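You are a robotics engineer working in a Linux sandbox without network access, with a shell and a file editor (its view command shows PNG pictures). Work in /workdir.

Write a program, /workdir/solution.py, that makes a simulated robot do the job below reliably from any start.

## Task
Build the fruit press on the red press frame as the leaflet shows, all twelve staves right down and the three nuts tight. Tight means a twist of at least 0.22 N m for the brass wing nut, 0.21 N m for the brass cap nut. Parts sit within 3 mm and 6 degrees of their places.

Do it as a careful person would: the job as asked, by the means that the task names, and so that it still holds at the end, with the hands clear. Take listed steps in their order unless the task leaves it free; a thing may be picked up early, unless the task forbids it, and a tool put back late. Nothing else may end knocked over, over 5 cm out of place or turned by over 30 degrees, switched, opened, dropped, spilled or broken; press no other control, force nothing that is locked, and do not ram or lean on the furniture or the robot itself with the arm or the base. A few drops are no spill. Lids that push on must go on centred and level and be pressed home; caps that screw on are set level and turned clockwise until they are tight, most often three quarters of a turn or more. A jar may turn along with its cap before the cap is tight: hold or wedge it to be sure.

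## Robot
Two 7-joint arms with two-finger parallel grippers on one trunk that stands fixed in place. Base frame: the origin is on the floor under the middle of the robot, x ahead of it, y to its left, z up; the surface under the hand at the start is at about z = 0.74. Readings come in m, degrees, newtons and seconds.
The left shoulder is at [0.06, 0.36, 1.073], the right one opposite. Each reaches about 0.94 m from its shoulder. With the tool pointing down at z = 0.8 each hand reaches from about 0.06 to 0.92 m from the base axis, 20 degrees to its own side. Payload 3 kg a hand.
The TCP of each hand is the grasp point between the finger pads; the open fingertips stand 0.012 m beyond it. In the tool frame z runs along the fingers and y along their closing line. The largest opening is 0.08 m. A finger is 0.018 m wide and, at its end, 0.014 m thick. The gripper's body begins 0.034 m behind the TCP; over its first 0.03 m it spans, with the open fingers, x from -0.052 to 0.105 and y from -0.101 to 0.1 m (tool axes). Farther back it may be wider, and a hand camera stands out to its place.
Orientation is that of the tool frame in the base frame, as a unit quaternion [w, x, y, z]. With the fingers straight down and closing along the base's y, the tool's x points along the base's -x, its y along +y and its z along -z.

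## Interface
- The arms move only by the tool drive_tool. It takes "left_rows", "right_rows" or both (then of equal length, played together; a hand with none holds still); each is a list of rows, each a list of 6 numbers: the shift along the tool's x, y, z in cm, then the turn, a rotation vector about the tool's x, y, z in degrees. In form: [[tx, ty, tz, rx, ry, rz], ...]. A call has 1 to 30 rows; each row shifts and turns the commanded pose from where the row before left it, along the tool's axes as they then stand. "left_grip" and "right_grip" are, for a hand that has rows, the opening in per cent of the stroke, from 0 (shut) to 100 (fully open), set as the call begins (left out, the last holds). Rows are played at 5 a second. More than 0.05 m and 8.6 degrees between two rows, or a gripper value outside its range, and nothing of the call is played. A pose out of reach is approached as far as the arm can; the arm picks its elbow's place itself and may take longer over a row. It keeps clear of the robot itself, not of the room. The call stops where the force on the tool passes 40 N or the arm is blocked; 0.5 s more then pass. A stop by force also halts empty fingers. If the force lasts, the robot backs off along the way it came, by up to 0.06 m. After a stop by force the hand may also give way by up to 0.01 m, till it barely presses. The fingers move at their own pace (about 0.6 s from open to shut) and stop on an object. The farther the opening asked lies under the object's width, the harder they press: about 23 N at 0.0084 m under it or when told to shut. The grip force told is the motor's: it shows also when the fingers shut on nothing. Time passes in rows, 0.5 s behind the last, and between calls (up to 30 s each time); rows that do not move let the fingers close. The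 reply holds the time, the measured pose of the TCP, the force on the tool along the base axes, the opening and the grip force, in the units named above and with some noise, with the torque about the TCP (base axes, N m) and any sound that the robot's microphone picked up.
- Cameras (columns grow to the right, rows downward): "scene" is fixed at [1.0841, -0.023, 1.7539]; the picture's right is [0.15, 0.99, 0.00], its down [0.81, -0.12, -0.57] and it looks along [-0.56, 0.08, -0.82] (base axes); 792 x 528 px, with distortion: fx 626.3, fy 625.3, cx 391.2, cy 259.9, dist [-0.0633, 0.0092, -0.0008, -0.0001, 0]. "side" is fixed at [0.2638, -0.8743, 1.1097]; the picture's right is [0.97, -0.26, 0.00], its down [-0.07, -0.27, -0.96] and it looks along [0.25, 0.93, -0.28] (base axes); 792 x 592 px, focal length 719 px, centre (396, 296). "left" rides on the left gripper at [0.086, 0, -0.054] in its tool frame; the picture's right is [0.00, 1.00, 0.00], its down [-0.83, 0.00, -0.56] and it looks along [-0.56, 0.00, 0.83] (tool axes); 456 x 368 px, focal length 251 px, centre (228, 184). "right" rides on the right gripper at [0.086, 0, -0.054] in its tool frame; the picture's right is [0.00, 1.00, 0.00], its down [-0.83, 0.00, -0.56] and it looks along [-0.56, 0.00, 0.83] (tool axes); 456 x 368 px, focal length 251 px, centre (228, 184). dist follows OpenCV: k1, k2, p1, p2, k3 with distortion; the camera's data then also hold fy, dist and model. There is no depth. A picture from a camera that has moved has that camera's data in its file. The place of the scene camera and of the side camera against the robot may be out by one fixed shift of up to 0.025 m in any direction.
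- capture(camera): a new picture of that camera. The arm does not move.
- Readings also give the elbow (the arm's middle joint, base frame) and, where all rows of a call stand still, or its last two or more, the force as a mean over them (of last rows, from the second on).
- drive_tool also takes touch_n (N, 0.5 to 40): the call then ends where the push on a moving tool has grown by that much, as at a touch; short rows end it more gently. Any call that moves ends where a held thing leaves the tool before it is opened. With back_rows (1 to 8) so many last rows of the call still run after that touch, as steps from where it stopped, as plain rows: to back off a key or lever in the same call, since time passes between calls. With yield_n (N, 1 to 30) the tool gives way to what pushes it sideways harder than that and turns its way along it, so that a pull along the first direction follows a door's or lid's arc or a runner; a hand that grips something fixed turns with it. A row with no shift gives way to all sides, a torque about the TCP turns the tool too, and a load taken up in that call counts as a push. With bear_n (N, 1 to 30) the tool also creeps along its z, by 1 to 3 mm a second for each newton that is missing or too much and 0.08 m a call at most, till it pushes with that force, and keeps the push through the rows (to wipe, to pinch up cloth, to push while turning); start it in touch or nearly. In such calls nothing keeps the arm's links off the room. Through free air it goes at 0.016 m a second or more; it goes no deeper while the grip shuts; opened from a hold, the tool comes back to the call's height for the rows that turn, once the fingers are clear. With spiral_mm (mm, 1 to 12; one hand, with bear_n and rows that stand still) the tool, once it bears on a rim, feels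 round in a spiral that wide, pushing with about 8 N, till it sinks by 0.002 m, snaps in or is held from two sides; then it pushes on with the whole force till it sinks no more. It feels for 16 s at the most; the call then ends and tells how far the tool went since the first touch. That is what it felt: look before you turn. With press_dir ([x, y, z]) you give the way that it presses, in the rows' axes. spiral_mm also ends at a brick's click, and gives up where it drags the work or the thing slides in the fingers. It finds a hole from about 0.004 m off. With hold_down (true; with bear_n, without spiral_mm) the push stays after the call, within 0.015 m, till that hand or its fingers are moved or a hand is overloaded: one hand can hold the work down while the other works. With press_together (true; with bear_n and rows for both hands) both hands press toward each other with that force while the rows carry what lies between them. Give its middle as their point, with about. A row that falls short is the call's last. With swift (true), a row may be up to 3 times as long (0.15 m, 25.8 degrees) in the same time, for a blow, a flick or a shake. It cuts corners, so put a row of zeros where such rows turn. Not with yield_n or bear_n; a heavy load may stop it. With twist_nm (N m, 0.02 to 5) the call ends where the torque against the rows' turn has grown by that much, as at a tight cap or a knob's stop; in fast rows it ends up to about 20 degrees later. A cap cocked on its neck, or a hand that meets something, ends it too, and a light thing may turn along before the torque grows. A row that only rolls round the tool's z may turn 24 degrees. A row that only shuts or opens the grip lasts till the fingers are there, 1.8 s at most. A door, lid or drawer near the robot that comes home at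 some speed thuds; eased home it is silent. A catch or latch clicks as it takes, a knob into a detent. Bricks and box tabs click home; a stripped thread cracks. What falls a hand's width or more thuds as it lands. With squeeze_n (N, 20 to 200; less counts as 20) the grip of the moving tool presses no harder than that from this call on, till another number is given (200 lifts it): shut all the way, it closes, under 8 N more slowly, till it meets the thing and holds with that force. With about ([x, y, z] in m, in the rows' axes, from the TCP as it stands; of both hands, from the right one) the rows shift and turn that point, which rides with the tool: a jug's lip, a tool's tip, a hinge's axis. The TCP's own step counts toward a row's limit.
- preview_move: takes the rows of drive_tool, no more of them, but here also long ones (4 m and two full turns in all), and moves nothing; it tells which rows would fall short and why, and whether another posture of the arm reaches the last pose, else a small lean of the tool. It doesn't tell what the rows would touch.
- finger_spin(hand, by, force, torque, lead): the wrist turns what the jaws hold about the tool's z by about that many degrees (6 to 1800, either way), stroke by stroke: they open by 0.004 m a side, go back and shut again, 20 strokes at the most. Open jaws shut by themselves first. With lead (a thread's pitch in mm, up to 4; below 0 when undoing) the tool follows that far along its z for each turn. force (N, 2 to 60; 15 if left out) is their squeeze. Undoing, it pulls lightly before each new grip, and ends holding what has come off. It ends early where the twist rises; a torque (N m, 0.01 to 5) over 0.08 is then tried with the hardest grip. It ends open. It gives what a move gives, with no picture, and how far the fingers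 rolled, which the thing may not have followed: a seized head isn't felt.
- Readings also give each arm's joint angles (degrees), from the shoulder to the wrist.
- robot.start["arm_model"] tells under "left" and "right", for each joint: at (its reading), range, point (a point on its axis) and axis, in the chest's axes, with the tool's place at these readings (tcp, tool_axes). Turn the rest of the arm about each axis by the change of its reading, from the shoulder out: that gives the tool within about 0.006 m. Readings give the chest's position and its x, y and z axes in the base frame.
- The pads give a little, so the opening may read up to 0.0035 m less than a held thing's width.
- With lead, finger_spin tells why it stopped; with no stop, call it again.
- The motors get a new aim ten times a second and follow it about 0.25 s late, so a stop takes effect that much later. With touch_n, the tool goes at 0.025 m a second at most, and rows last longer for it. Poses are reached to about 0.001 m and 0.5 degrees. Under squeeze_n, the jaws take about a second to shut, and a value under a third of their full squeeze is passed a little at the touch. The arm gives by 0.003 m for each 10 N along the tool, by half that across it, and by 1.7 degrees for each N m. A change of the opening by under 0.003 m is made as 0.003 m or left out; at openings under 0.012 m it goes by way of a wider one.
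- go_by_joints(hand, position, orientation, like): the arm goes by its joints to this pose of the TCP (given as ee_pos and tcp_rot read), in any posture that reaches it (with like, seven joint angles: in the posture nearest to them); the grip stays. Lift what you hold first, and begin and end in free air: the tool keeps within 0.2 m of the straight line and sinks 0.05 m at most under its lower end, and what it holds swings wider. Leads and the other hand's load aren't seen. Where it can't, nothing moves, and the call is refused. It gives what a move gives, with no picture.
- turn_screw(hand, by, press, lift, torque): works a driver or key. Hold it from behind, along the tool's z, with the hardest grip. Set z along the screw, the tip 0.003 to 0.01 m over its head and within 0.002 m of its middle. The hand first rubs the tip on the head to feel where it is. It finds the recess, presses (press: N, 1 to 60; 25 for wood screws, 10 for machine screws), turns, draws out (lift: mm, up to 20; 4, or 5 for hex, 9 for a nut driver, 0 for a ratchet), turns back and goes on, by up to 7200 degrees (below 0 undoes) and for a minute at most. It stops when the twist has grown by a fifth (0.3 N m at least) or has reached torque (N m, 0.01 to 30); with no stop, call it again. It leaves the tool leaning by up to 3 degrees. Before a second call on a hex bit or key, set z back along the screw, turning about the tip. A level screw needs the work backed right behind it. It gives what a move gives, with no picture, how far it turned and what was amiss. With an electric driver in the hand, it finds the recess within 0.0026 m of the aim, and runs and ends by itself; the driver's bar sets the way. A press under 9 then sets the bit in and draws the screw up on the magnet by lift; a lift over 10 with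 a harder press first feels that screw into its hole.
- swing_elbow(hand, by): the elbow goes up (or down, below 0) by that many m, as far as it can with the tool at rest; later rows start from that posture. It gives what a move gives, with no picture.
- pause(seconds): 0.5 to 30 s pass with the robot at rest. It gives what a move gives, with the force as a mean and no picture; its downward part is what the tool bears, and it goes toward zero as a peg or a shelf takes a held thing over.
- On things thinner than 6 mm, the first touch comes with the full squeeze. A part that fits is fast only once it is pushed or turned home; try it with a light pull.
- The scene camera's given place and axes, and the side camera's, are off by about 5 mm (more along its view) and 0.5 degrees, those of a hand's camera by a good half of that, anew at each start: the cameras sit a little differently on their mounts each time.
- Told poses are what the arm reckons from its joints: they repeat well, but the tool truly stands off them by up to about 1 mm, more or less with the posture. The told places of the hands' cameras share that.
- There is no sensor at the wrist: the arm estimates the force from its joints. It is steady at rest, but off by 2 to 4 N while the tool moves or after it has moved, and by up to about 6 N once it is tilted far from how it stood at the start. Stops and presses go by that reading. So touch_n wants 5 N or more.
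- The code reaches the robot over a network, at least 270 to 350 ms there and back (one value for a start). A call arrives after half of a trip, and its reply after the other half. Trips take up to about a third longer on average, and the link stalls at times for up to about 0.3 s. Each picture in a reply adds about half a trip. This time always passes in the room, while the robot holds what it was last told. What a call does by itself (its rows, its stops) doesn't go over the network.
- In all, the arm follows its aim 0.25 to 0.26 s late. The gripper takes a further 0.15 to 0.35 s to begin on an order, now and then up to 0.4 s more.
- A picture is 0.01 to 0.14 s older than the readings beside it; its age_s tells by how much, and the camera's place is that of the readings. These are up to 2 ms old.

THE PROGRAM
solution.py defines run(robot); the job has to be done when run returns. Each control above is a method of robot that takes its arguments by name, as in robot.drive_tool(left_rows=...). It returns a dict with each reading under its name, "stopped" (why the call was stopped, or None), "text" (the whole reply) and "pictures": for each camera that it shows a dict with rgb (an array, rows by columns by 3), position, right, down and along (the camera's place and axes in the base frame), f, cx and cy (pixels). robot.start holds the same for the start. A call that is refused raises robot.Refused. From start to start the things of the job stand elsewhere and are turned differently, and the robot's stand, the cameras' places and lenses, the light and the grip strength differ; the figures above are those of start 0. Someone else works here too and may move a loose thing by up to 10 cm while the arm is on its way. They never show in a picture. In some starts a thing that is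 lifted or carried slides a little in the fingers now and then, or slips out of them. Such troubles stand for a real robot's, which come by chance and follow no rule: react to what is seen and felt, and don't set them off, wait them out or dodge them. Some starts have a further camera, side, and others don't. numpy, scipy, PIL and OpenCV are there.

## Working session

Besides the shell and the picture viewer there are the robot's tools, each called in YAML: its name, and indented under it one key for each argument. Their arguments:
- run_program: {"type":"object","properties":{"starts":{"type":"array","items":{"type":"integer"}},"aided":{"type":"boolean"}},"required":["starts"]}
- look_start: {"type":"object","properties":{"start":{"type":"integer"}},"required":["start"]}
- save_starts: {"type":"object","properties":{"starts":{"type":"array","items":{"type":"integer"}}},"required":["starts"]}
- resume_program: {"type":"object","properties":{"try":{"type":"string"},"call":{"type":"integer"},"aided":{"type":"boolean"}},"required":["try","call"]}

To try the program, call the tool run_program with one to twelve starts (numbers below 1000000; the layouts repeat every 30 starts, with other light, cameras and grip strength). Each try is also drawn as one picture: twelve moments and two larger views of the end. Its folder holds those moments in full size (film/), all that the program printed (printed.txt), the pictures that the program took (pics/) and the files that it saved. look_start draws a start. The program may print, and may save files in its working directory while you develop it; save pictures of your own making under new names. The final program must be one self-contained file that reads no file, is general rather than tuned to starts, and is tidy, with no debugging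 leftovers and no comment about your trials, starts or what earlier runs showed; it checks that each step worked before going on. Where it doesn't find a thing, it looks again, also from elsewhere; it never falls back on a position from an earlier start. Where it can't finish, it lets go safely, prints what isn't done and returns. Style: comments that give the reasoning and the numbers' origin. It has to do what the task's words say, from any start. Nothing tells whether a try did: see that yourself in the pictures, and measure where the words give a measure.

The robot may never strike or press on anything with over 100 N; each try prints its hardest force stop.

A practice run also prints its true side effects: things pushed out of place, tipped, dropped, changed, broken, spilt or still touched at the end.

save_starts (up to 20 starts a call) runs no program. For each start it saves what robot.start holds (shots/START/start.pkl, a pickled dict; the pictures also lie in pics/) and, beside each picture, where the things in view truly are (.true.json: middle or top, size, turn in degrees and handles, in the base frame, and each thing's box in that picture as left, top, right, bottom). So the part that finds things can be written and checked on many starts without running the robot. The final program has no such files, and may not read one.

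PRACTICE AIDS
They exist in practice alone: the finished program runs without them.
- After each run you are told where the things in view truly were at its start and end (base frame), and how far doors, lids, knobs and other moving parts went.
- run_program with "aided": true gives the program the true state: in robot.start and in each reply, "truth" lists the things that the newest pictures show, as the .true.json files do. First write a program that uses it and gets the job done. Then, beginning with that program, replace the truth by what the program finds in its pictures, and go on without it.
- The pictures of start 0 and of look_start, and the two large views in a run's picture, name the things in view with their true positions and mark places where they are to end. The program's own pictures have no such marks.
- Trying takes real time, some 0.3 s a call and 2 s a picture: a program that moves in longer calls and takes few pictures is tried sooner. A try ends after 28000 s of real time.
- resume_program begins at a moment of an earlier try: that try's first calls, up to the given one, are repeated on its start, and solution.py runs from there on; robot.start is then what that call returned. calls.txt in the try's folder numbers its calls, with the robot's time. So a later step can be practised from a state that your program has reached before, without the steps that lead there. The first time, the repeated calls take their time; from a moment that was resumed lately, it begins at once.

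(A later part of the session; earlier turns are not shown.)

```bash
cd /workdir; mkdir -p v; python3 -c "
import pickle, cv2, numpy as np
S=[pickle.load(open(f'shots/{i}/start.pkl','rb')) for i in range(30)]
for k in range(5):
    ims=[cv2.cvtColor(S[i]['pictures']['scene']['rgb'],cv2.COLOR_RGB2BGR) for i in range(6*k,6*k+6)]
    for j,im in enumerate(ims): cv2.putText(im,str(6*k+j),(10,30),0,1,(0,0,255),2)
    cv2.imwrite(f'v/scenes{k}.png',np.vstack([np.hstack(ims[0:2]),np.hstack(ims[2:4]),np.hstack(ims[4:6])]))
im=cv2.cvtColor(S[0]['pictures']['side']['rgb'],cv2.COLOR_RGB2BGR)
cv2.imwrite('v/side_leaf.png',cv2.resize(im[130:400,520:792],None,fx=4,fy=4,interpolation=cv2.INTER_CUBIC))
for i,s in enumerate(S):
    print(i,list(s['pictures']),s['left_ee_pos'],s['right_ee_pos'],s['pictures']['scene']['position'],s['pictures']['scene']['f'],s['pictures']['left']['f'],s['chest position'])
"
python3 - <<'E'
import json
for i in range(30):
    t=json.load(open(f'/workdir/shots/{i}/pics/000_scene.true.json'))['things']
    print(i,[(x['name'].split()[-1],x['centre'],x['yaw']) for j,x in enumerate(t) if x['name']!='beech stave' or j in(1,6,7,12)])
E
```

```text
0 ['scene', 'right', 'left', 'side'] [0.5159, 0.3955, 1.1357] [0.5366, -0.144, 1.1071] [ 1.0841 -0.023   1.7539] 626.3 251.1 [-0.0001, -0.0001, 1.0731]
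1 ['scene', 'right', 'left', 'side'] [0.4765, 0.211, 1.1653] [0.5144, -0.3021, 1.1413] [1.1803 0.1321 1.6977] 574.2 251.1 [0.0001, 0.0001, 1.073]
2 ['scene', 'right', 'left', 'side'] [0.4706, 0.2179, 1.1715] [0.6093, -0.201, 1.1202] [ 0.0946 -0.8347  1.5702] 619.6 251.1 [0.0001, 0.0002, 1.073]
3 ['scene', 'right', 'left', 'side'] [0.4913, 0.2359, 1.0956] [0.5494, -0.2081, 1.1705] [ 0.083  -1.0255  1.7001] 671.0 251.1 [0.0001, 0.0, 1.0729]
4 ['scene', 'right', 'left', 'side'] [0.5973, 0.2539, 1.0888] [0.5587, -0.1602, 1.1154] [ 0.2876 -0.7753  1.5304] 516.6 251.1 [0.0001, 0.0001, 1.073]
5 ['scene', 'right', 'left', 'side'] [0.5669, 0.3455, 1.1545] [0.6176, -0.1878, 1.1358] [0.2161 0.6772 1.5431] 504.9 251.1 [0.0, 0.0, 1.0732]
6 ['scene', 'right', 'left', 'side'] [0.6348, 0.2845, 1.1176] [0.4914, -0.1959, 1.1083] [ 0.0229 -0.67    1.5132] 581.7 251.1 [-0.0001, 0.0001, 1.073]
7 ['scene', 'right', 'left', 'side'] [0.5883, 0.3648, 1.0986] [0.4959, -0.167, 1.156] [ 0.2425 -0.8243  1.4644] 495.2 251.1 [-0.0001, -0.0001, 1.073]
8 ['scene', 'right', 'left', 'side'] [0.5703, 0.3267, 1.1579] [0.5751, -0.156, 1.1393] [ 0.3356 -0.7564  1.4643] 497.8 251.1 [-0.0, -0.0001, 1.0732]
9 ['scene', 'right', 'left', 'side'] [0.5062, 0.1099, 1.1649] [0.5854, -0.2526, 1.1152] [ 0.1515 -0.724   1.6579] 562.6 251.1 [0.0, -0.0001, 1.0729]
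10 ['scene', 'right', 'left', 'side'] [0.4993, 0.3897, 1.1587] [0.5154, -0.1002, 1.091] [ 0.2476 -0.8083  1.413 ] 484.0 251.1 [-0.0, 0.0, 1.073]
11 ['scene', 'right', 'left', 'side'] [0.4394, 0.3269, 1.1] [0.5745, -0.1331, 1.1083] [0.8253 0.6945 1.5449] 521.6 251.1 [0.0001, -0.0001, 1.073]
12 ['scene', 'right', 'left', 'side'] [0.5012, 0.394, 1.1805] [0.5737, -0.0799, 1.1797] [ 0.3054 -0.8966  1.8863] 671.0 251.1 [0.0, -0.0001, 1.073]
13 ['scene', 'right', 'left', 'side'] [0.5003, 0.4375, 1.0808] [0.5086, -0.0759, 1.1811] [ 1.0994e+00 -1.4000e-03  1.6633e+00] 611.1 251.1 [-0.0001, -0.0001, 1.073]
14 ['scene', 'right', 'left', 'side'] [0.6138, 0.2104, 1.1331] [0.6045, -0.2339, 1.1486] [1.0504 0.2182 1.7541] 573.7 251.1 [0.0, 0.0, 1.073]
15 ['scene', 'right', 'left', 'side'] [0.5115, 0.2355, 1.116] [0.4699, -0.2215, 1.146] [ 0.1212 -0.8442  1.4891] 526.8 251.1 [-0.0001, 0.0, 1.0731]
16 ['scene', 'right', 'left', 'side'] [0.5164, 0.4541, 1.0939] [0.5186, -0.0345, 1.1777] [ 0.3552 -0.6326  1.6198] 521.2 251.1 [-0.0, -0.0, 1.0732]
17 ['scene', 'right', 'left', 'side'] [0.4904, 0.3347, 1.1086] [0.4065, -0.0544, 1.1121] [ 0.1807 -0.7702  1.4258] 547.0 251.1 [0.0001, -0.0001, 1.073]
18 ['scene', 'right', 'left', 'side'] [0.6219, 0.2679, 1.1802] [0.6499, -0.2247, 1.1147] [0.2081 0.7202 1.484 ] 486.8 251.1 [-0.0001, -0.0002, 1.0731]
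19 ['scene', 'right', 'left', 'side'] [0.6345, 0.1698, 1.0881] [0.4402, -0.2727, 1.1565] [ 1.2119 -0.0528  1.753 ] 597.5 251.1 [0.0001, 0.0001, 1.0729]
20 ['scene', 'right', 'left', 'side'] [0.5732, 0.2296, 1.1767] [0.5056, -0.3307, 1.1121] [1.1114 0.252  1.6674] 528.9 251.1 [0.0001, -0.0, 1.0731]
21 ['scene', 'right', 'left', 'side'] [0.5973, 0.289, 1.147] [0.4634, -0.2283, 1.1783] [-0.0569 -0.7155  1.5151] 579.3 251.1 [0.0, -0.0, 1.0729]
22 ['scene', 'right', 'left', 'side'] [0.5635, 0.109, 1.1688] [0.4931, -0.2523, 1.1756] [-0.014  -1.1733  1.6364] 671.0 251.1 [0.0, 0.0002, 1.0729]
23 ['scene', 'right', 'left', 'side'] [0.5547, 0.169, 1.0806] [0.5213, -0.1906, 1.1002] [-0.1465 -1.1246  1.6968] 671.0 251.1 [0.0, 0.0002, 1.0729]
24 ['scene', 'right', 'left', 'side'] [0.5395, 0.4132, 1.1646] [0.4064, -0.0588, 1.0829] [-0.0207  0.7031  1.4594] 529.8 251.1 [-0.0, -0.0001, 1.0729]
25 ['scene', 'right', 'left', 'side'] [0.5546, 0.3736, 1.1651] [0.5601, -0.1365, 1.131] [ 1.1652 -0.3343  1.5509] 592.5 251.1 [0.0001, -0.0001, 1.073]
26 ['scene', 'right', 'left', 'side'] [0.5823, 0.2854, 1.1582] [0.6573, -0.2271, 1.1127] [0.1736 0.6309 1.4745] 522.5 251.1 [-0.0001, 0.0, 1.0728]
27 ['scene', 'right', 'left', 'side'] [0.5935, 0.2945, 1.1645] [0.4847, -0.2799, 1.1506] [-0.1208 -0.9574  1.7727] 671.0 251.1 [-0.0, 0.0001, 1.073]
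28 ['scene', 'right', 'left', 'side'] [0.4329, 0.2877, 1.083] [0.6339, -0.0449, 1.1587] [ 0.3851 -0.7336  1.4663] 513.6 251.1 [0.0, 0.0001, 1.073]
29 ['scene', 'right', 'left', 'side'] [0.5716, 0.2763, 1.1532] [0.5831, -0.2061, 1.1249] [ 0.2355 -0.7335  1.5751] 590.5 251.1 [0.0001, 0.0002, 1.0729]
0 [('cage', [0.641, 0.451, 0.784], 46.0), ('stave', [0.41, 0.215, 0.804], -90.0), ('stave', [0.64, 0.215, 0.804], -90.0), ('stave', [0.41, -0.215, 0.804], -90.0), ('stave', [0.64, -0.215, 0.804], -90.0), ('head', [0.459, -0.33, 0.812], -2.0), ('collar', [0.402, 0.109, 0.744], -15.0), ('collar', [0.697, -0.048, 0.744], 172.0)]
1 [('cage', [0.769, 0.252, 0.784], -31.0), ('stave', [0.51, 0.065, 0.804], -90.0), ('stave', [0.74, 0.065, 0.804], -90.0), ('stave', [0.51, -0.365, 0.804], -90.0), ('stave', [0.74, -0.365, 0.804], -90.0), ('head', [0.653, -0.466, 0.812], 0.0), ('collar', [0.518, -0.263, 0.744], 160.0), ('collar', [0.441, -0.369, 0.744], -84.0)]
2 [('cage', [0.586, 0.357, 0.784], -11.0), ('stave', [0.36, 0.165, 0.804], -90.0), ('stave', [0.59, 0.165, 0.804], -90.0), ('stave', [0.36, -0.265, 0.804], -90.0), ('stave', [0.59, -0.265, 0.804], -90.0), ('head', [0.607, -0.501, 0.812], -86.0), ('collar', [0.572, 0.109, 0.744], -179.0), ('collar', [0.439, -0.185, 0.744], -82.0)]
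3 [('cage', [0.811, 0.248, 0.784], 170.0), ('stave', [0.46, 0.115, 0.804], -90.0), ('stave', [0.69, 0.115, 0.804], -90.0), ('stave', [0.46, -0.315, 0.804], -90.0), ('stave', [0.69, -0.315, 0.804], -90.0), ('head', [0.754, -0.421, 0.812], -177.0), ('collar', [0.531, 0.192, 0.744], -119.0), ('collar', [0.409, -0.04, 0.744], -121.0)]
4 [('cage', [0.595, 0.357, 0.784], 88.0), ('stave', [0.36, 0.165, 0.804], -90.0), ('stave', [0.59, 0.165, 0.804], -90.0), ('stave', [0.36, -0.265, 0.804], -90.0), ('stave', [0.59, -0.265, 0.804], -90.0), ('head', [0.485, -0.385, 0.812], 0.0), ('collar', [0.592, -0.13, 0.744], -71.0), ('collar', [0.428, 0.077, 0.744], 44.0)]
5 [('cage', [0.725, 0.327, 0.784], 40.0), ('stave', [0.41, 0.165, 0.804], -90.0), ('stave', [0.64, 0.165, 0.804], -90.0), ('stave', [0.41, -0.265, 0.804], -90.0), ('stave', [0.64, -0.265, 0.804], -90.0), ('head', [0.665, -0.459, 0.812], 82.0), ('collar', [0.434, 0.099, 0.744], -22.0), ('collar', [0.394, -0.193, 0.744], -78.0)]
6 [('cage', [0.722, 0.28, 0.784], -49.0), ('stave', [0.41, 0.115, 0.804], -90.0), ('stave', [0.64, 0.115, 0.804], -90.0), ('stave', [0.41, -0.315, 0.804], -90.0), ('stave', [0.64, -0.315, 0.804], -90.0), ('head', [0.493, -0.416, 0.812], 2.0), ('collar', [0.521, 0.159, 0.744], 91.0), ('collar', [0.657, -0.225, 0.744], 36.0)]
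7 [('cage', [0.631, 0.408, 0.784], -2.0), ('stave', [0.41, 0.165, 0.804], -90.0), ('stave', [0.64, 0.165, 0.804], -90.0), ('stave', [0.41, -0.265, 0.804], -90.0), ('stave', [0.64, -0.265, 0.804], -90.0), ('head', [0.507, -0.377, 0.812], -3.0), ('collar', [0.659, 0.074, 0.744], 24.0), ('collar', [0.42, 0.101, 0.744], -13.0)]
8 [('cage', [0.652, 0.408, 0.784], -135.0), ('stave', [0.46, 0.215, 0.804], -90.0), ('stave', [0.69, 0.215, 0.804], -90.0), ('stave', [0.46, -0.215, 0.804], -90.0), ('stave', [0.69, -0.215, 0.804], -90.0), ('head', [0.57, -0.324, 0.812], 0.0), ('collar', [0.47, 0.12, 0.744], -25.0), ('collar', [0.528, -0.116, 0.744], -5.0)]
9 [('cage', [0.652, 0.323, 0.784], -96.0), ('stave', [0.41, 0.065, 0.804], -90.0), ('stave', [0.64, 0.065, 0.804], -90.0), ('stave', [0.41, -0.365, 0.804], -90.0), ('stave', [0.64, -0.365, 0.804], -90.0), ('head', [0.515, -0.477, 0.812], 3.0), ('collar', [0.718, -0.019, 0.744], -124.0), ('collar', [0.363, -0.107, 0.744], -180.0)]
10 [('cage', [0.544, 0.38, 0.784], 71.0), ('stave', [0.36, 0.215, 0.804], -90.0), ('stave', [0.59, 0.215, 0.804], -90.0), ('stave', [0.36, -0.215, 0.804], -90.0), ('stave', [0.59, -0.215, 0.804], -90.0), ('head', [0.409, -0.314, 0.812], -3.0), ('collar', [0.352, 0.077, 0.744], 64.0), ('collar', [0.29, 0.236, 0.744], -179.0)]
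11 [('cage', [0.674, 0.397, 0.784], 11.0), ('stave', [0.41, 0.215, 0.804], -90.0), ('stave', [0.64, 0.215, 0.804], -90.0), ('stave', [0.41, -0.215, 0.804], -90.0), ('stave', [0.64, -0.215, 0.804], -90.0), ('head', [0.473, -0.318, 0.812], -3.0), ('collar', [0.365, -0.058, 0.744], 51.0), ('collar', [0.428, -0.117, 0.744], -39.0)]
12 [('cage', [0.555, 0.409, 0.784], 42.0), ('stave', [0.31, 0.215, 0.804], -90.0), ('stave', [0.54, 0.215, 0.804], -90.0), ('stave', [0.31, -0.215, 0.804], -90.0), ('stave', [0.54, -0.215, 0.804], -90.0), ('head', [0.383, -0.315, 0.812], -2.0), ('collar', [0.302, 0.15, 0.744], -145.0), ('collar', [0.581, -0.063, 0.744], -178.0)]
13 [('cage', [0.598, 0.433, 0.784], -171.0), ('stave', [0.31, 0.265, 0.804], -90.0), ('stave', [0.54, 0.265, 0.804], -90.0), ('stave', [0.31, -0.165, 0.804], -90.0), ('stave', [0.54, -0.165, 0.804], -90.0), ('head', [0.411, -0.269, 0.812], 0.0), ('collar', [0.637, 0.112, 0.744], 171.0), ('collar', [0.283, 0.068, 0.744], -141.0)]
14 [('cage', [0.698, 0.338, 0.784], 164.0), ('stave', [0.46, 0.115, 0.804], -90.0), ('stave', [0.69, 0.115, 0.804], -90.0), ('stave', [0.46, -0.315, 0.804], -90.0), ('stave', [0.69, -0.315, 0.804], -90.0), ('head', [0.519, -0.431, 0.812], 3.0), ('collar', [0.712, -0.035, 0.744], -38.0), ('collar', [0.481, -0.046, 0.744], -129.0)]
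15 [('cage', [0.531, 0.246, 0.784], -100.0), ('stave', [0.36, 0.115, 0.804], -90.0), ('stave', [0.59, 0.115, 0.804], -90.0), ('stave', [0.36, -0.315, 0.804], -90.0), ('stave', [0.59, -0.315, 0.804], -90.0), ('head', [0.415, -0.416, 0.812], 1.0), ('collar', [0.391, -0.051, 0.744], 49.0), ('collar', [0.335, -0.073, 0.744], 86.0)]
16 [('cage', [0.675, 0.475, 0.784], 21.0), ('stave', [0.36, 0.265, 0.804], -90.0), ('stave', [0.59, 0.265, 0.804], -90.0), ('stave', [0.36, -0.165, 0.804], -90.0), ('stave', [0.59, -0.165, 0.804], -90.0), ('head', [0.489, -0.271, 0.812], -6.0), ('collar', [0.338, 0.071, 0.744], 68.0), ('collar', [0.65, -0.063, 0.744], 139.0)]
17 [('cage', [0.665, 0.385, 0.784], 105.0), ('stave', [0.41, 0.215, 0.804], -90.0), ('stave', [0.64, 0.215, 0.804], -90.0), ('stave', [0.41, -0.215, 0.804], -90.0), ('stave', [0.64, -0.215, 0.804], -90.0), ('head', [0.5, -0.327, 0.812], 1.0), ('collar', [0.483, 0.097, 0.744], 134.0), ('collar', [0.616, -0.147, 0.744], 57.0)]
18 [('cage', [0.546, 0.291, 0.784], 172.0), ('stave', [0.31, 0.115, 0.804], -90.0), ('stave', [0.54, 0.115, 0.804], -90.0), ('stave', [0.31, -0.315, 0.804], -90.0), ('stave', [0.54, -0.315, 0.804], -90.0), ('head', [0.549, -0.41, 0.812], 4.0), ('collar', [0.322, -0.019, 0.744], 0.0), ('handle', [0.33, 0.311, 0.746], 6.0)]
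19 [('cage', [0.647, 0.28, 0.784], -118.0), ('stave', [0.46, 0.015, 0.804], -90.0), ('stave', [0.69, 0.015, 0.804], -90.0), ('stave', [0.46, -0.415, 0.804], -90.0), ('stave', [0.69, -0.415, 0.804], -90.0), ('head', [0.447, -0.633, 0.812], 98.0), ('collar', [0.768, -0.25, 0.744], 161.0), ('collar', [0.488, -0.321, 0.744], 170.0)]
20 [('cage', [0.742, 0.278, 0.784], -145.0), ('stave', [0.41, 0.065, 0.804], -90.0), ('stave', [0.64, 0.065, 0.804], -90.0), ('stave', [0.41, -0.365, 0.804], -90.0), ('stave', [0.64, -0.365, 0.804], -90.0), ('head', [0.527, -0.464, 0.812], -1.0), ('collar', [0.435, -0.114, 0.744], -170.0), ('collar', [0.386, -0.21, 0.744], 5.0)]
21 [('cage', [0.57, 0.301, 0.784], 32.0), ('stave', [0.36, 0.115, 0.804], -90.0), ('stave', [0.59, 0.115, 0.804], -90.0), ('stave', [0.36, -0.315, 0.804], -90.0), ('stave', [0.59, -0.315, 0.804], -90.0), ('head', [0.478, -0.423, 0.812], -3.0), ('collar', [0.283, -0.173, 0.744], -169.0), ('collar', [0.287, -0.316, 0.744], 102.0)]
22 [('cage', [0.483, 0.194, 0.784], -94.0), ('stave', [0.31, 0.065, 0.804], -90.0), ('stave', [0.54, 0.065, 0.804], -90.0), ('stave', [0.31, -0.365, 0.804], -90.0), ('stave', [0.54, -0.365, 0.804], -90.0), ('head', [0.394, -0.466, 0.812], -3.0), ('collar', [0.311, -0.228, 0.744], -51.0), ('collar', [0.561, -0.278, 0.744], -71.0)]
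23 [('cage', [0.661, 0.255, 0.784], 88.0), ('stave', [0.41, 0.115, 0.804], -90.0), ('stave', [0.64, 0.115, 0.804], -90.0), ('stave', [0.41, -0.315, 0.804], -90.0), ('stave', [0.64, -0.315, 0.804], -90.0), ('head', [0.714, -0.536, 0.812], -83.0), ('collar', [0.421, -0.044, 0.744], 93.0), ('collar', [0.468, -0.185, 0.744], -117.0)]
24 [('cage', [0.641, 0.404, 0.784], -20.0), ('stave', [0.36, 0.215, 0.804], -90.0), ('stave', [0.59, 0.215, 0.804], -90.0), ('stave', [0.36, -0.215, 0.804], -90.0), ('stave', [0.59, -0.215, 0.804], -90.0), ('head', [0.47, -0.331, 0.812], 1.0), ('collar', [0.335, -0.037, 0.744], -4.0), ('collar', [0.277, 0.05, 0.744], 168.0)]
25 [('cage', [0.666, 0.435, 0.784], -176.0), ('stave', [0.46, 0.215, 0.804], -90.0), ('stave', [0.69, 0.215, 0.804], -90.0), ('stave', [0.46, -0.215, 0.804], -90.0), ('stave', [0.69, -0.215, 0.804], -90.0), ('head', [0.577, -0.321, 0.812], -2.0), ('collar', [0.364, -0.13, 0.744], 29.0), ('collar', [0.702, 0.117, 0.744], 40.0)]
26 [('cage', [0.792, 0.31, 0.784], 9.0), ('stave', [0.46, 0.115, 0.804], -90.0), ('stave', [0.69, 0.115, 0.804], -90.0), ('stave', [0.46, -0.315, 0.804], -90.0), ('stave', [0.69, -0.315, 0.804], -90.0), ('head', [0.514, -0.431, 0.812], -1.0), ('collar', [0.607, 0.208, 0.744], 119.0), ('collar', [0.493, -0.22, 0.744], 29.0)]
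27 [('cage', [0.63, 0.289, 0.784], -130.0), ('stave', [0.36, 0.115, 0.804], -90.0), ('stave', [0.59, 0.115, 0.804], -90.0), ('stave', [0.36, -0.315, 0.804], -90.0), ('stave', [0.59, -0.315, 0.804], -90.0), ('head', [0.407, -0.424, 0.812], 0.0), ('collar', [0.374, -0.067, 0.744], 94.0), ('collar', [0.375, -0.004, 0.744], -15.0)]
28 [('cage', [0.681, 0.535, 0.784], -3.0), ('stave', [0.46, 0.265, 0.804], -90.0), ('stave', [0.69, 0.265, 0.804], -90.0), ('stave', [0.46, -0.165, 0.804], -90.0), ('stave', [0.69, -0.165, 0.804], -90.0), ('head', [0.605, -0.277, 0.812], -3.0), ('collar', [0.478, 0.138, 0.744], 48.0), ('collar', [0.508, 0.198, 0.744], 149.0)]
29 [('cage', [0.621, 0.338, 0.784], 114.0), ('stave', [0.46, 0.165, 0.804], -90.0), ('stave', [0.69, 0.165, 0.804], -90.0), ('stave', [0.46, -0.265, 0.804], -90.0), ('stave', [0.69, -0.265, 0.804], -90.0), ('head', [0.551, -0.376, 0.812], -6.0), ('collar', [0.392, -0.25, 0.744], 51.0), ('collar', [0.717, -0.137, 0.744], -88.0)]
```

View /workdir/v/scenes0.png

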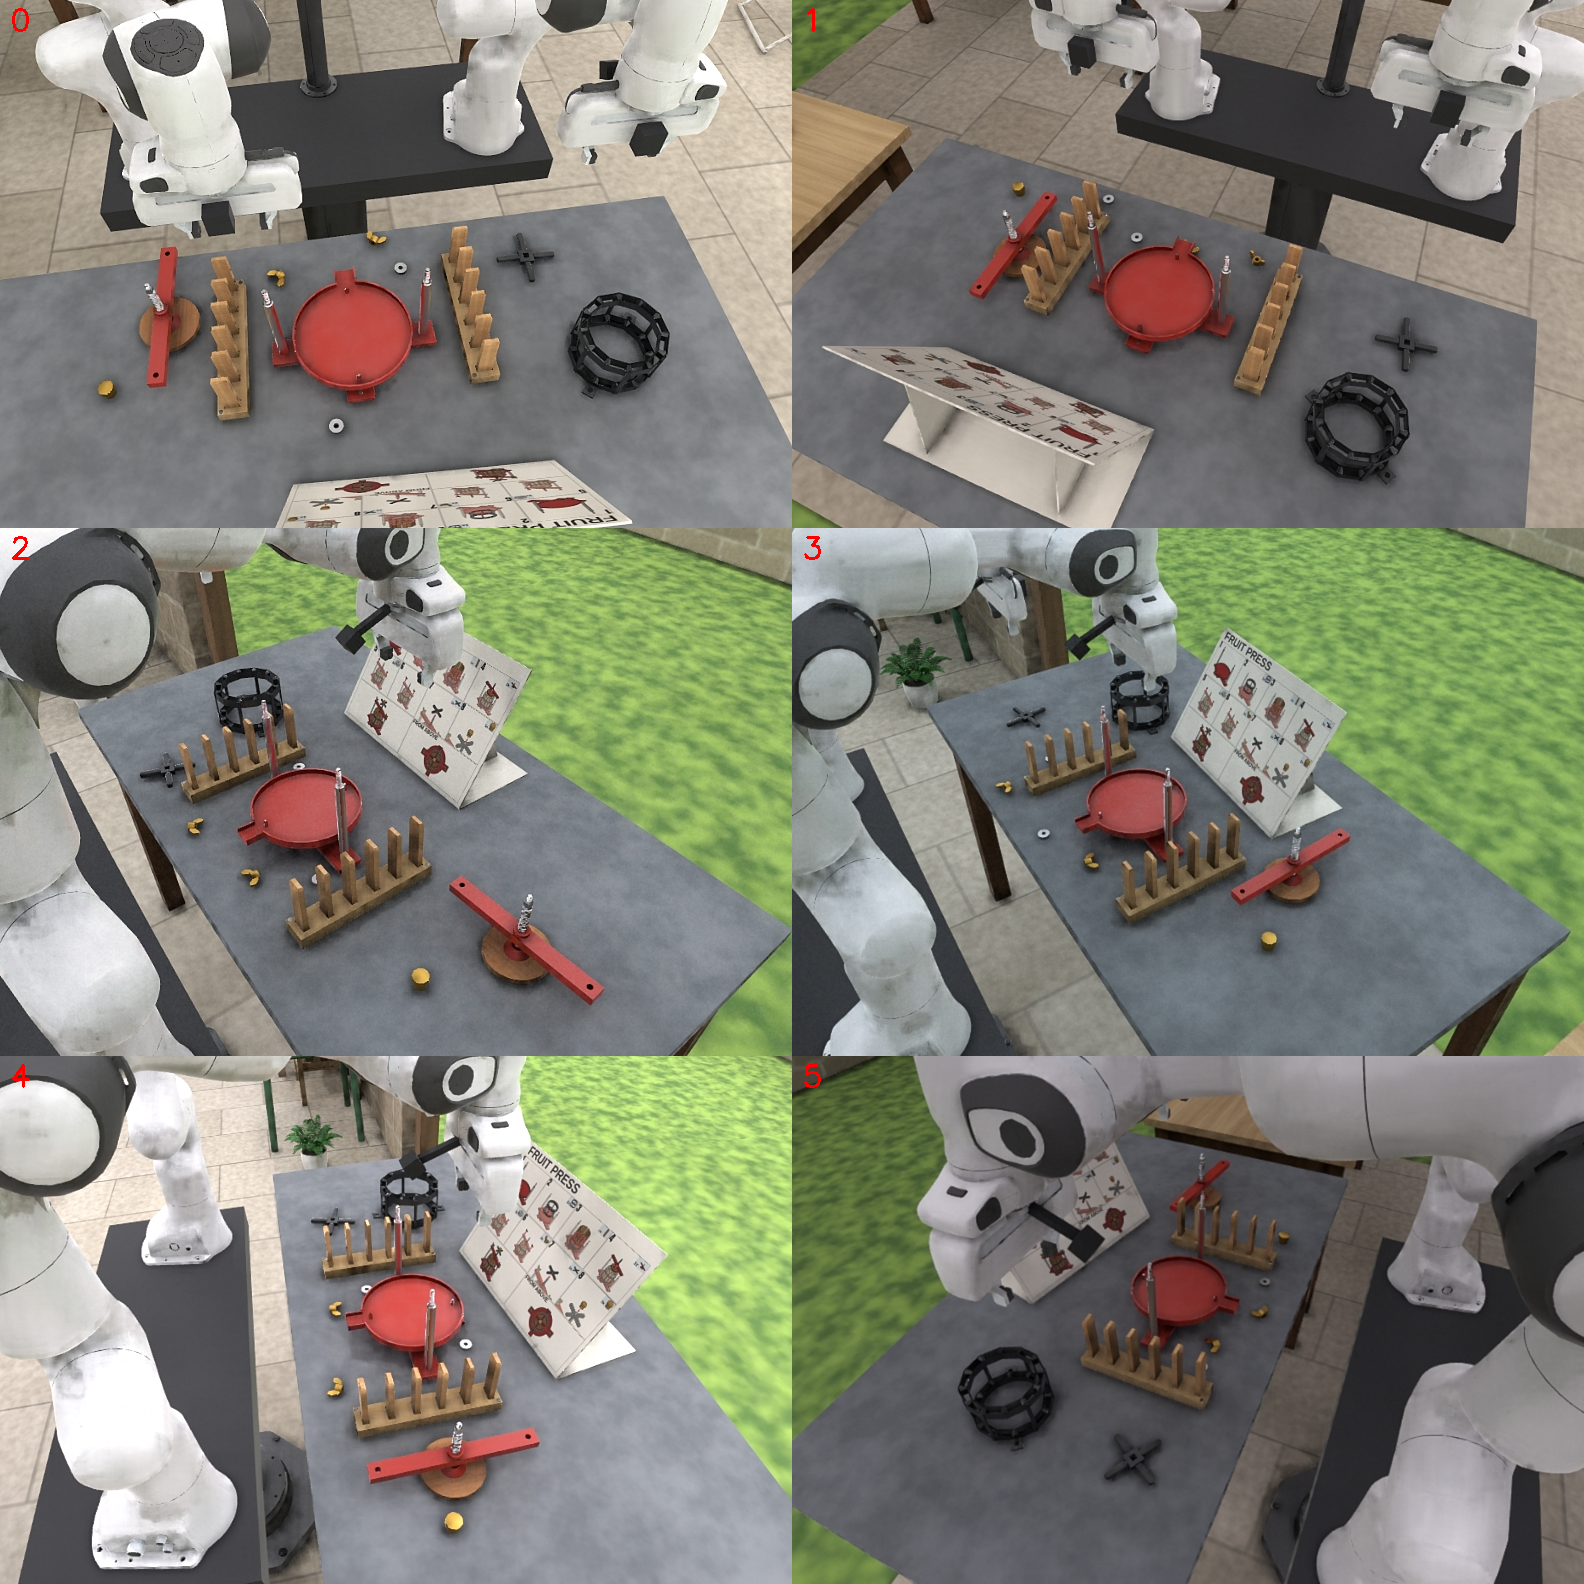

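View /workdir/v/side_leaf.png

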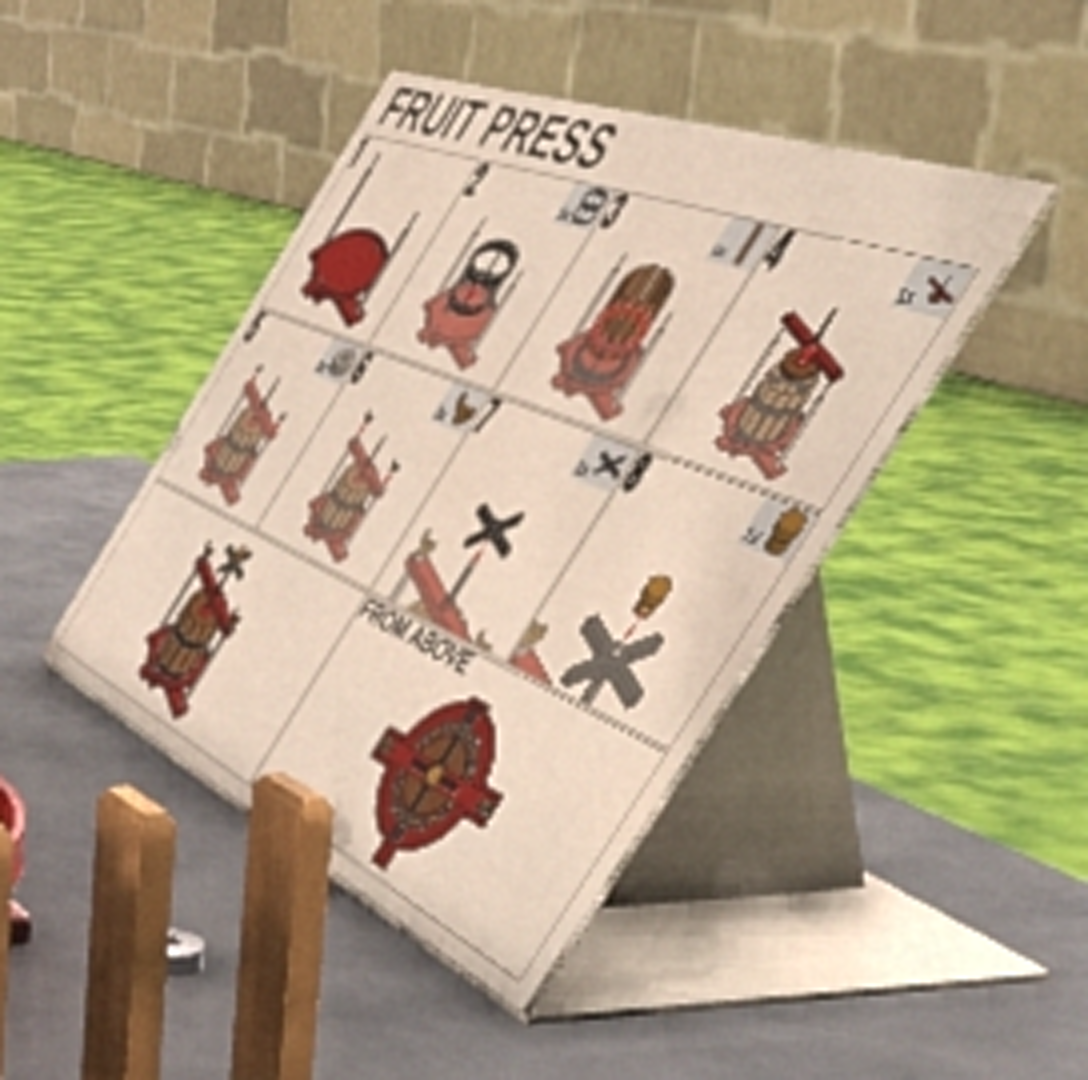

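```bash
cd /workdir; python3 -c "
import pickle, cv2, numpy as np
def proj(p,P):
    d=P-p['position']; x=d@p['right']; y=d@p['down']; z=d@p['along']
    x=x/z;y=y/z
    if 'dist' in p:
        k1,k2,p1,p2,k3=p['dist']; r2=x*x+y*y; g=1+k1*r2+k2*r2*r2+k3*r2**3
        x,y=x*g+2*p1*x*y+p2*(r2+2*x*x), y*g+p1*(r2+2*y*y)+2*p2*x*y
    return p['f']*x+p['cx'], p.get('fy',p['f'])*y+p['cy']
ims=[]
for i in range(30):
    s=pickle.load(open(f'shots/{i}/start.pkl','rb')); p=s['pictures']['scene']
    X,Y=np.meshgrid(np.arange(1.0,0.2,-0.004),np.arange(0.7,-0.8,-0.004),indexing='ij')
    u,v=proj(p,np.stack([X,Y,X*0+0.75],-1))
    im=cv2.remap(p['rgb'][...,::-1].copy(),u.astype('f4'),v.astype('f4'),cv2.INTER_LINEAR)
    cv2.putText(im,str(i),(5,25),0,0.8,(0,0,255),2)
    ims.append(im)
cv2.imwrite('v/all.png',np.vstack([np.hstack(ims[k:k+4]) for k in range(6,30,4)]))
"
```

```text
(no output)
```

View /workdir/v/all.png

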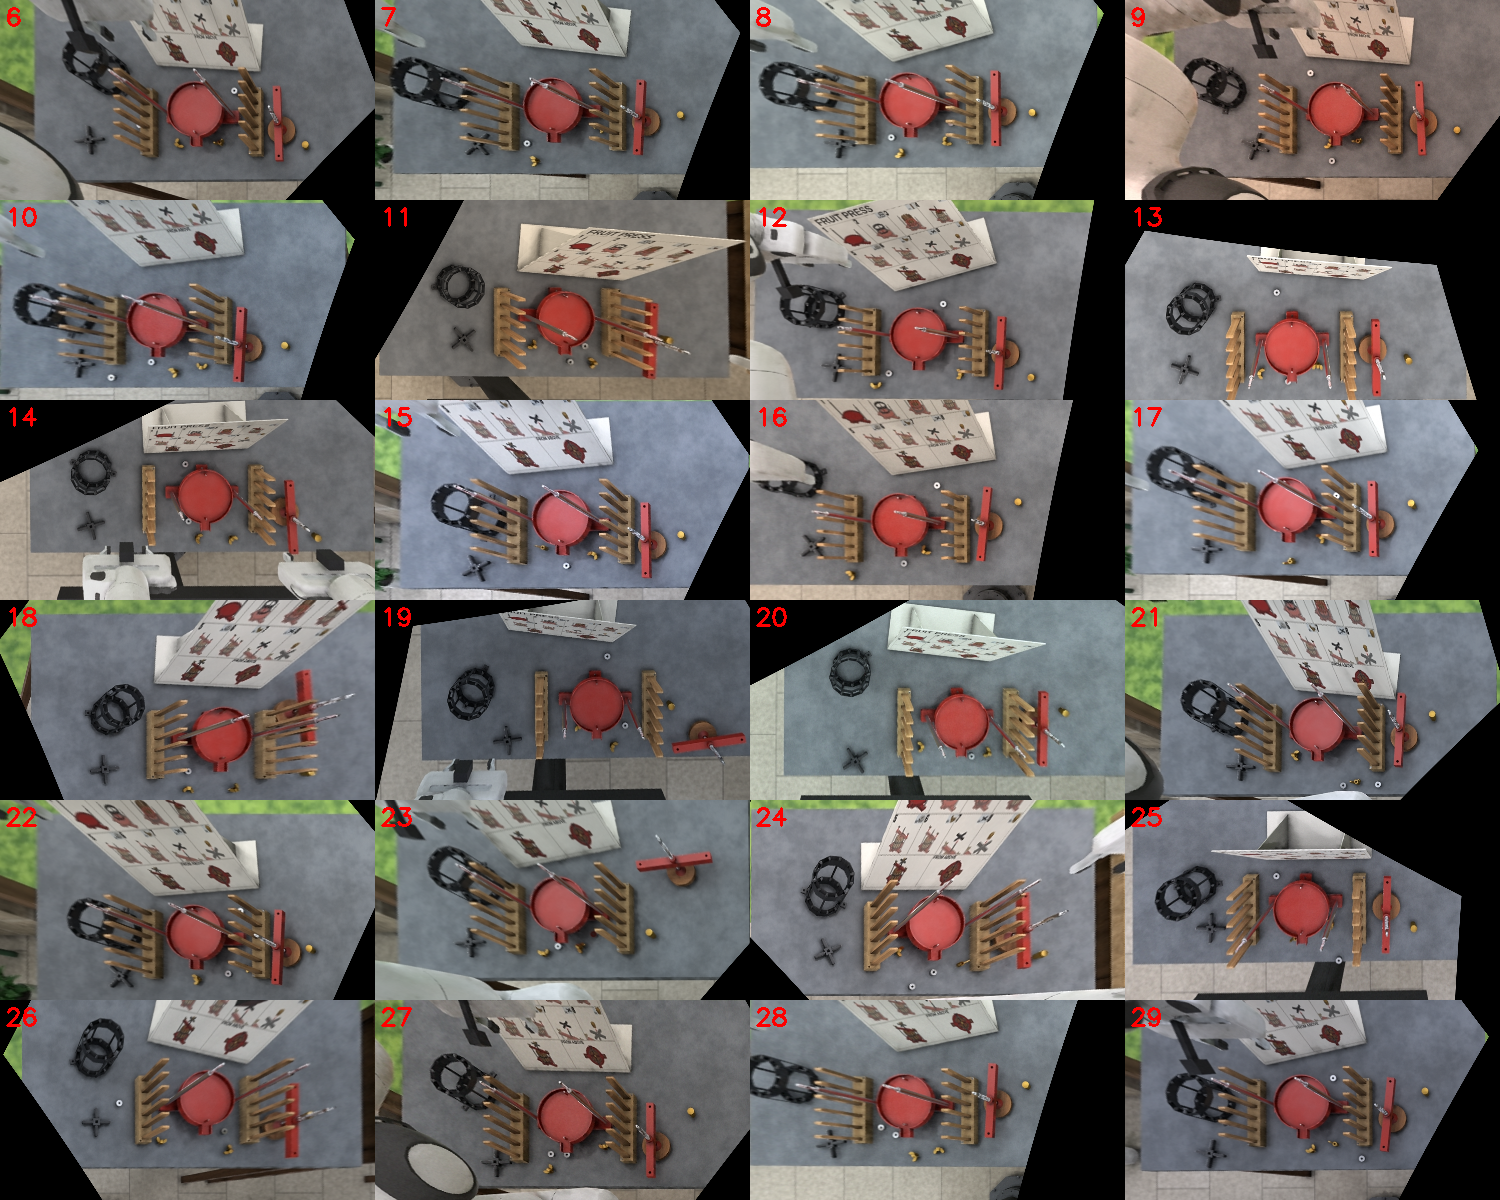

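```bash
mkdir -p /workdir/dev && cd /workdir/dev && cat > geo.py <<'E'
import numpy as np, cv2, json, pickle
def proj(p,P):
    P=np.asarray(P,float)
    d=P-np.array(p['position']); x=d@np.array(p['right']); y=d@np.array(p['down']); z=d@np.array(p['along'])
    x=x/z;y=y/z
    if 'dist' in p:
        k1,k2,p1,p2,k3=p['dist']; r2=x*x+y*y; g=1+k1*r2+k2*r2*r2+k3*r2**3
        x,y=x*g+2*p1*x*y+p2*(r2+2*x*x), y*g+p1*(r2+2*y*y)+2*p2*x*y
    return np.stack([p['f']*x+p['cx'], p.get('fy',p['f'])*y+p['cy']],-1)
def ray(p,u,v):
    if 'dist' in p:
        K=np.array([[p['f'],0,p['cx']],[0,p['fy'],p['cy']],[0,0,1]])
        x,y=cv2.undistortPoints(np.array([[[u,v]]],float),K,np.array(p['dist'],float))[0,0]
    else: x,y=(u-p['cx'])/p['f'],(v-p['cy'])/p['f']
    d=x*np.array(p['right'])+y*np.array(p['down'])+np.array(p['along'])
    return d/np.linalg.norm(d)
def onz(p,u,v,z):
    d=ray(p,u,v); o=np.array(p['position']); return o+d*(z-o[2])/d[2]
def tri(obs):
    A=np.zeros((3,3));b=np.zeros(3)
    for p,u,v in obs:
        d=ray(p,u,v);M=np.eye(3)-np.outer(d,d);A+=M;b+=M@np.array(p['position'])
    return np.linalg.solve(A,b)
def load(base):
    base=base.replace('.png','')
    p=json.load(open(base+'.json')); p['rgb']=cv2.imread(base+'.png')[...,::-1].copy()
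    for k in ('position','right','down','along'): p[k]=np.array(p[k])
    return p
E
python3 -c "
from geo import *
s=pickle.load(open('../shots/0/start.pkl','rb'))['pictures']
sc,si=s['scene'],s['side']
print(onz(sc,293,485,.742),onz(sc,556,461,.742),onz(si,652,385,.742),onz(si,532,297,.742))
for uv in [(618,148),(785,177)]:
    d=ray(si,*uv);o=si['position']
    for y in (0.24,-0.14): print(uv,o+d*(y-o[1])/d[1])
print('post R',tri([(sc,267,293),(si,487,232)]),'post L',tri([(sc,428,270),(si,422,199)]))
for n,uv in dict(cap=(107,388),w1=(276,275),w2=(376,238),handle=(525,257)).items(): print(n,onz(sc,*uv,.748))
print(onz(sc,353,333,.785),onz(sc,358,378,.785),onz(sc,347,290,.785))
"

```

```text
[ 0.79896118 -0.13752321  0.742     ] [0.82497947 0.28636671 0.742     ] [ 0.7999833  -0.13403478  0.742     ] [0.82458076 0.27450125 0.742     ]
(618, 148) [0.95328406 0.24       1.00824948]
(618, 148) [ 0.71815533 -0.14        1.04284627]
(785, 177) [1.30781396 0.24       0.94790895]
(785, 177) [ 0.951783   -0.14        1.00308314]
post R [ 0.56694969 -0.13388365  0.95241981] post L [0.56439488 0.1124213  0.95425686]
cap [ 0.59062901 -0.44707776  0.748     ]
w1 [ 0.39829459 -0.14393127  0.748     ]
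w2 [0.33899414 0.05845588 0.748     ]
handle [0.42866018 0.34154942 0.748     ]
[ 0.56504883 -0.01213057  0.785     ] [ 0.65052519 -0.01368745  0.785     ] [ 0.47561613 -0.01276177  0.785     ]
```

```bash
cd /workdir/dev && cat > base.py <<'E'
import numpy as np, cv2, pickle, time
from scipy.spatial.transform import Rotation as Rot

def quat_R(q): return Rot.from_quat([q[1],q[2],q[3],q[0]]).as_matrix()
def R_quat(R):
    q=Rot.from_matrix(R).as_quat(); return [float(q[3]),float(q[0]),float(q[1]),float(q[2])]
def Rz(a): return Rot.from_euler('z',a,degrees=True).as_matrix()
def Ry(a): return Rot.from_euler('y',a,degrees=True).as_matrix()
def Rx(a): return Rot.from_euler('x',a,degrees=True).as_matrix()
DOWN=np.diag([-1.,1.,-1.])
def down(yaw=0,pitch=0): return Rz(yaw)@Ry(-pitch)@DOWN
CAMP=np.array([0.086,0,-0.054]); CAMA=np.array([-0.5635,0,0.8261])
class Arm:
    def __init__(s,robot,h):
        s.robot=robot;s.h=h;s.note(robot.start)
    def note(s,r):
        s.r=r;s.p=np.array(r[s.h+'_ee_pos']);s.R=quat_R(r[s.h+'_tcp_rot'])
        s.gap=r[s.h+'_finger_gap'];s.F=np.array(r[s.h+'_force']);s.T=np.array(r[s.h+'_ft_torque']);s.q=r[s.h+'_joint angles']
    def rows(s,p,R,step=0.03,turn=8.0,p0=None,R0=None):
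        p0=s.p if p0 is None else p0;R0=s.R if R0 is None else R0
        rv=Rot.from_matrix(R0.T@R).as_rotvec(degrees=True)
        n=max(1,int(np.ceil(max(np.linalg.norm(p-p0)/step,np.linalg.norm(rv)/turn))))
        out=[];Rc=R0
        for i in range(n):
            out.append([float(x) for x in np.r_[Rc.T@(p-p0)/n*100,rv/n]]);Rc=Rc@Rot.from_rotvec(rv/n,degrees=True).as_matrix()
        return out
    def drive(s,rows,grip=None,**k):
        for i in range(0,len(rows),30):
            a={s.h+'_rows':rows[i:i+30]}
            if grip is not None:a[s.h+'_grip']=grip
            r=s.robot.drive_tool(**a,**k);s.note(r)
            if r['stopped']: print('stopped',r['stopped']);break
        return r
    def go(s,p,R=None,step=0.04,turn=8.0,grip=None,**k):
        p=np.array(p,float);R=s.R if R is None else R
        r=s.drive(s.rows(p,R,step,turn),grip,**k)
        print(s.h,'go',p.round(4),'err mm',((s.p-p)*1000).round(1),'deg',Rot.from_matrix(R.T@s.R).as_rotvec(degrees=True).round(2),'t',r['time'],'F',s.F,'q',s.q)
        return r
    def look(s,target,dist,R):
        p=np.array(target)-R@(CAMA*dist+CAMP)
        s.go(p,R);return s.robot.capture(camera=s.h)
E
cat > ex1.py <<'E'
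def run(robot):
    L=Arm(robot,'left');A=Arm(robot,'right')
    r=A.go([0.45,-0.40,1.15],down())
    print(r['text']);print(r.keys(),r['pictures'].keys())
    # leaflet
    for y in (0.22,0.13,0.03,-0.06):
        L.look([0.905,y,0.935],0.22,down(0,22))
    for y in (-0.06,0.03,0.13,0.22):
        L.look([0.87,y,0.865],0.22,down(0,10))
    L.go(L.p+[-0.05,0,0.08])
    # frame from above
    L.look([0.55,0.0,0.78],0.36,down(0,-30))
    L.go([0.6,0.3,1.1],down())
    L.look([0.641,0.451,0.828],0.20,down(0,-33))
    L.look([0.641,0.451,0.80],0.22,down(0,0))
    L.look([0.641,0.451,0.80],0.22,down(46,0))
    L.go(L.p+[0,0,0.1])
    L.look([0.415,0.353,0.745],0.16,down(0,0))
    L.go(L.p+[0,0,0.2])
    r=L.go([0.45,0.40,1.15],down())
    A.look([0.459,-0.33,0.83],0.25,down(0,-20))
    A.look([0.575,-0.435,0.75],0.14,down(0,0))
    A.go(A.p+[0,0,0.25])
    A.look([0.55,-0.124,0.94],0.15,down(0,0))
    A.go(A.p+[0,0,0.05])
    A.go([0.383,-0.132,1.0],down())
    A.look([0.383,-0.132,0.75],0.25,down(0,0))
    A.go(A.p+[0,0,0.15])
    r=robot.capture(camera='scene');print(r['text'],r.keys())
E
cat base.py ex1.py > ../solution.py
```

```text
(no output)
```

run_program:
  starts: [0]
  aided: true

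```text
start 0: the program ran to its end; ended at 61 s after 45 calls; force stops 0; side effects: none; picture: runs/003_start0/film.png
truly, at the start (base frame, m): black hoop cage middle [0.641, 0.451, 0.784], turned 46.0 degrees; beech stave middle [0.41, 0.215, 0.804], turned -90.0 degrees; beech stave middle [0.456, 0.215, 0.804], turned -90.0 degrees; beech stave middle [0.502, 0.215, 0.804], turned -90.0 degrees; beech stave middle [0.548, 0.215, 0.804], turned -90.0 degrees; beech stave middle [0.594, 0.215, 0.804], turned -90.0 degrees; beech stave middle [0.64, 0.215, 0.804], turned -90.0 degrees; beech stave middle [0.41, -0.215, 0.804], turned -90.0 degrees; beech stave middle [0.456, -0.215, 0.804], turned -90.0 degrees; beech stave middle [0.502, -0.215, 0.804], turned -90.0 degrees; beech stave middle [0.548, -0.215, 0.804], turned -90.0 degrees; beech stave middle [0.594, -0.215, 0.804], turned -90.0 degrees; beech stave middle [0.64, -0.215, 0.804], turned -90.0 degrees; press head middle [0.459, -0.33, 0.812], turned -2.0 degrees; steel collar middle [0.402, 0.109, 0.744], turned -15.0 degrees; steel collar middle [0.697, -0.048, 0.744], turned 172.0 degrees
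truly, at the end (base frame, m): black hoop cage middle [0.641, 0.451, 0.784], turned 46.0 degrees; beech stave middle [0.41, 0.215, 0.804], turned -90.0 degrees; beech stave middle [0.456, 0.215, 0.804], turned -90.0 degrees; beech stave middle [0.502, 0.215, 0.804], turned -90.0 degrees; beech stave middle [0.548, 0.215, 0.804], turned -90.0 degrees; beech stave middle [0.594, 0.215, 0.804], turned -90.0 degrees; beech stave middle [0.64, 0.215, 0.804], turned -90.0 degrees; beech stave middle [0.41, -0.215, 0.804], turned -90.0 degrees; beech stave middle [0.456, -0.215, 0.804], turned -90.0 degrees; beech stave middle [0.502, -0.215, 0.804], turned -90.0 degrees; beech stave middle [0.548, -0.215, 0.804], turned -90.0 degrees; beech stave middle [0.594, -0.215, 0.804], turned -90.0 degrees; beech stave middle [0.64, -0.215, 0.804], turned -90.0 degrees; press head middle [0.459, -0.33, 0.812], turned -2.0 degrees; steel collar middle [0.402, 0.109, 0.744], turned -15.0 degrees; steel collar middle [0.697, -0.048, 0.744], turned 172.0 degrees
 -0.8 -0.5] q [15.6, 34.0, 20.5, 73.8, 5.4, 98.5, 35.3]
left go [0.6 0.3 1.1] err mm [ 0.5  0.4 -1.6] deg [0.34 0.23 0.34] t 27.0 F [-0.4 -0.2 -0.7] q [-2.7, -1.8, 8.7, 116.5, 0.8, 65.4, 5.4]
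left go [0.6792 0.451  0.9358] err mm [-0.8  0.   1.5] deg [-0.01 -0.26 -0.36] t 29.2 F [-1.8 -1.4 -0.2] q [-8.4, 44.0, 1.9, 70.6, -4.9, 98.0, -5.5]
left go [0.603  0.451  0.9277] err mm [ 0.3  0.5 -0.6] deg [-0.11 -0.23  0.  ] t 31.7 F [-0.7 -0.9 -0.3] q [-12.4, 11.7, 2.9, 126.6, -1.0, 41.5, -8.9]
left go [0.6146 0.4237 0.9277] err mm [-0.   0.  -0.3] deg [ 0.02  0.26 -0.16] t 34.4 F [-2.8 -0.1  0.3] q [-5.6, 12.9, -1.0, 124.6, 0.6, 42.7, 39.2]
left go [0.6146 0.4237 1.0274] err mm [ 0.6  0.2 -0.3] deg [-0.    0.    0.11] t 36.5 F [-0.5  0.5 -1.2] q [-5.3, 4.5, -1.2, 119.6, 0.2, 56.0, 39.3]
left go [0.4108 0.353  0.8232] err mm [-1.4  0.3  0.9] deg [0.   0.23 0.34] t 38.9 F [-0.1  0.7  0. ] q [-1.2, 2.0, 2.2, 164.7, -0.2, 13.4, 0.8]
left go [0.4094 0.3533 1.0241] err mm [-0.3  0.  -0.8] deg [-0.   -0.11 -0.11] t 41.3 F [-0.6  1.1 -1.1] q [-2.5, -32.5, 3.6, 157.5, 2.4, 55.1, -1.0]
left go [0.45 0.4  1.15] err mm [0.3 0.1 1.4] deg [ 0.23  0.11 -0.23] t 43.0 F [-0.9  0.2 -0.6] q [-5.2, -30.1, -0.7, 136.5, -0.2, 73.7, -5.5]
right go [ 0.4596 -0.33    0.9921] err mm [-0.1 -0.4  0.1] deg [0.3  0.15 0.29] t 45.0 F [ 0.  -0.6  0.9] q [10.8, -7.6, -6.9, 137.0, 0.2, 70.7, 4.2]
right go [ 0.5821 -0.435   0.8117] err mm [ 0.2  1.  -0.3] deg [-0.23  0.34 -0.11] t 47.8 F [1.8 0.6 2.8] q [1.1, 23.7, -8.4, 131.0, 8.1, 26.0, -13.9]
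right go [ 0.5823 -0.434   1.0614] err mm [-2.1  0.2 -0.2] deg [ 0.11 -0.23 -0.  ] t 50.6 F [ 1.5  0.4 -0.4] q [3.1, -3.2, -11.1, 123.7, -0.7, 59.5, -7.7]
right go [ 0.5515 -0.124   1.0099] err mm [ 0.7 -0.4 -0.2] deg [0.11 0.23 0.  ] t 53.1 F [-0.4 -0.3  1. ] q [18.7, 3.7, 7.0, 123.5, -0.6, 53.0, 26.0]
right go [ 0.5522 -0.1244  1.0597] err mm [-0.5  0.1  0.4] deg [-0.23 -0.23 -0.11] t 54.9 F [1.5 0.4 1.4] q [18.5, 0.2, 7.1, 120.0, 0.1, 59.7, 25.5]
right go [ 0.383 -0.132  1.   ] err mm [ 0.1 -0.3 -0.2] deg [-0.23 -0.23 -0.11] t 56.8 F [ 1.4 -0.3  0.7] q [25.6, -21.4, 9.8, 152.3, 4.7, 48.6, 31.5]
right go [ 0.3281 -0.132   0.9025] err mm [-0.4 -0.3 -0.3] deg [0.46 0.   0.  ] t 58.3 F [ 0.1 -1.3  1.7] q [27.8, -15.0, 14.3, 164.3, 6.6, 30.8, 35.9]
right go [ 0.3277 -0.1323  1.0522] err mm [ 0.5 -0.6 -0.2] deg [0. 0. 0.] t 60.5 F [ 0.9 -0.1  0.8] q [28.4, -34.9, 11.5, 154.2, 7.2, 60.5, 34.3]
taken dict_keys(['stopped', 'text', 'taken', 'truth', 'pictures'])
```

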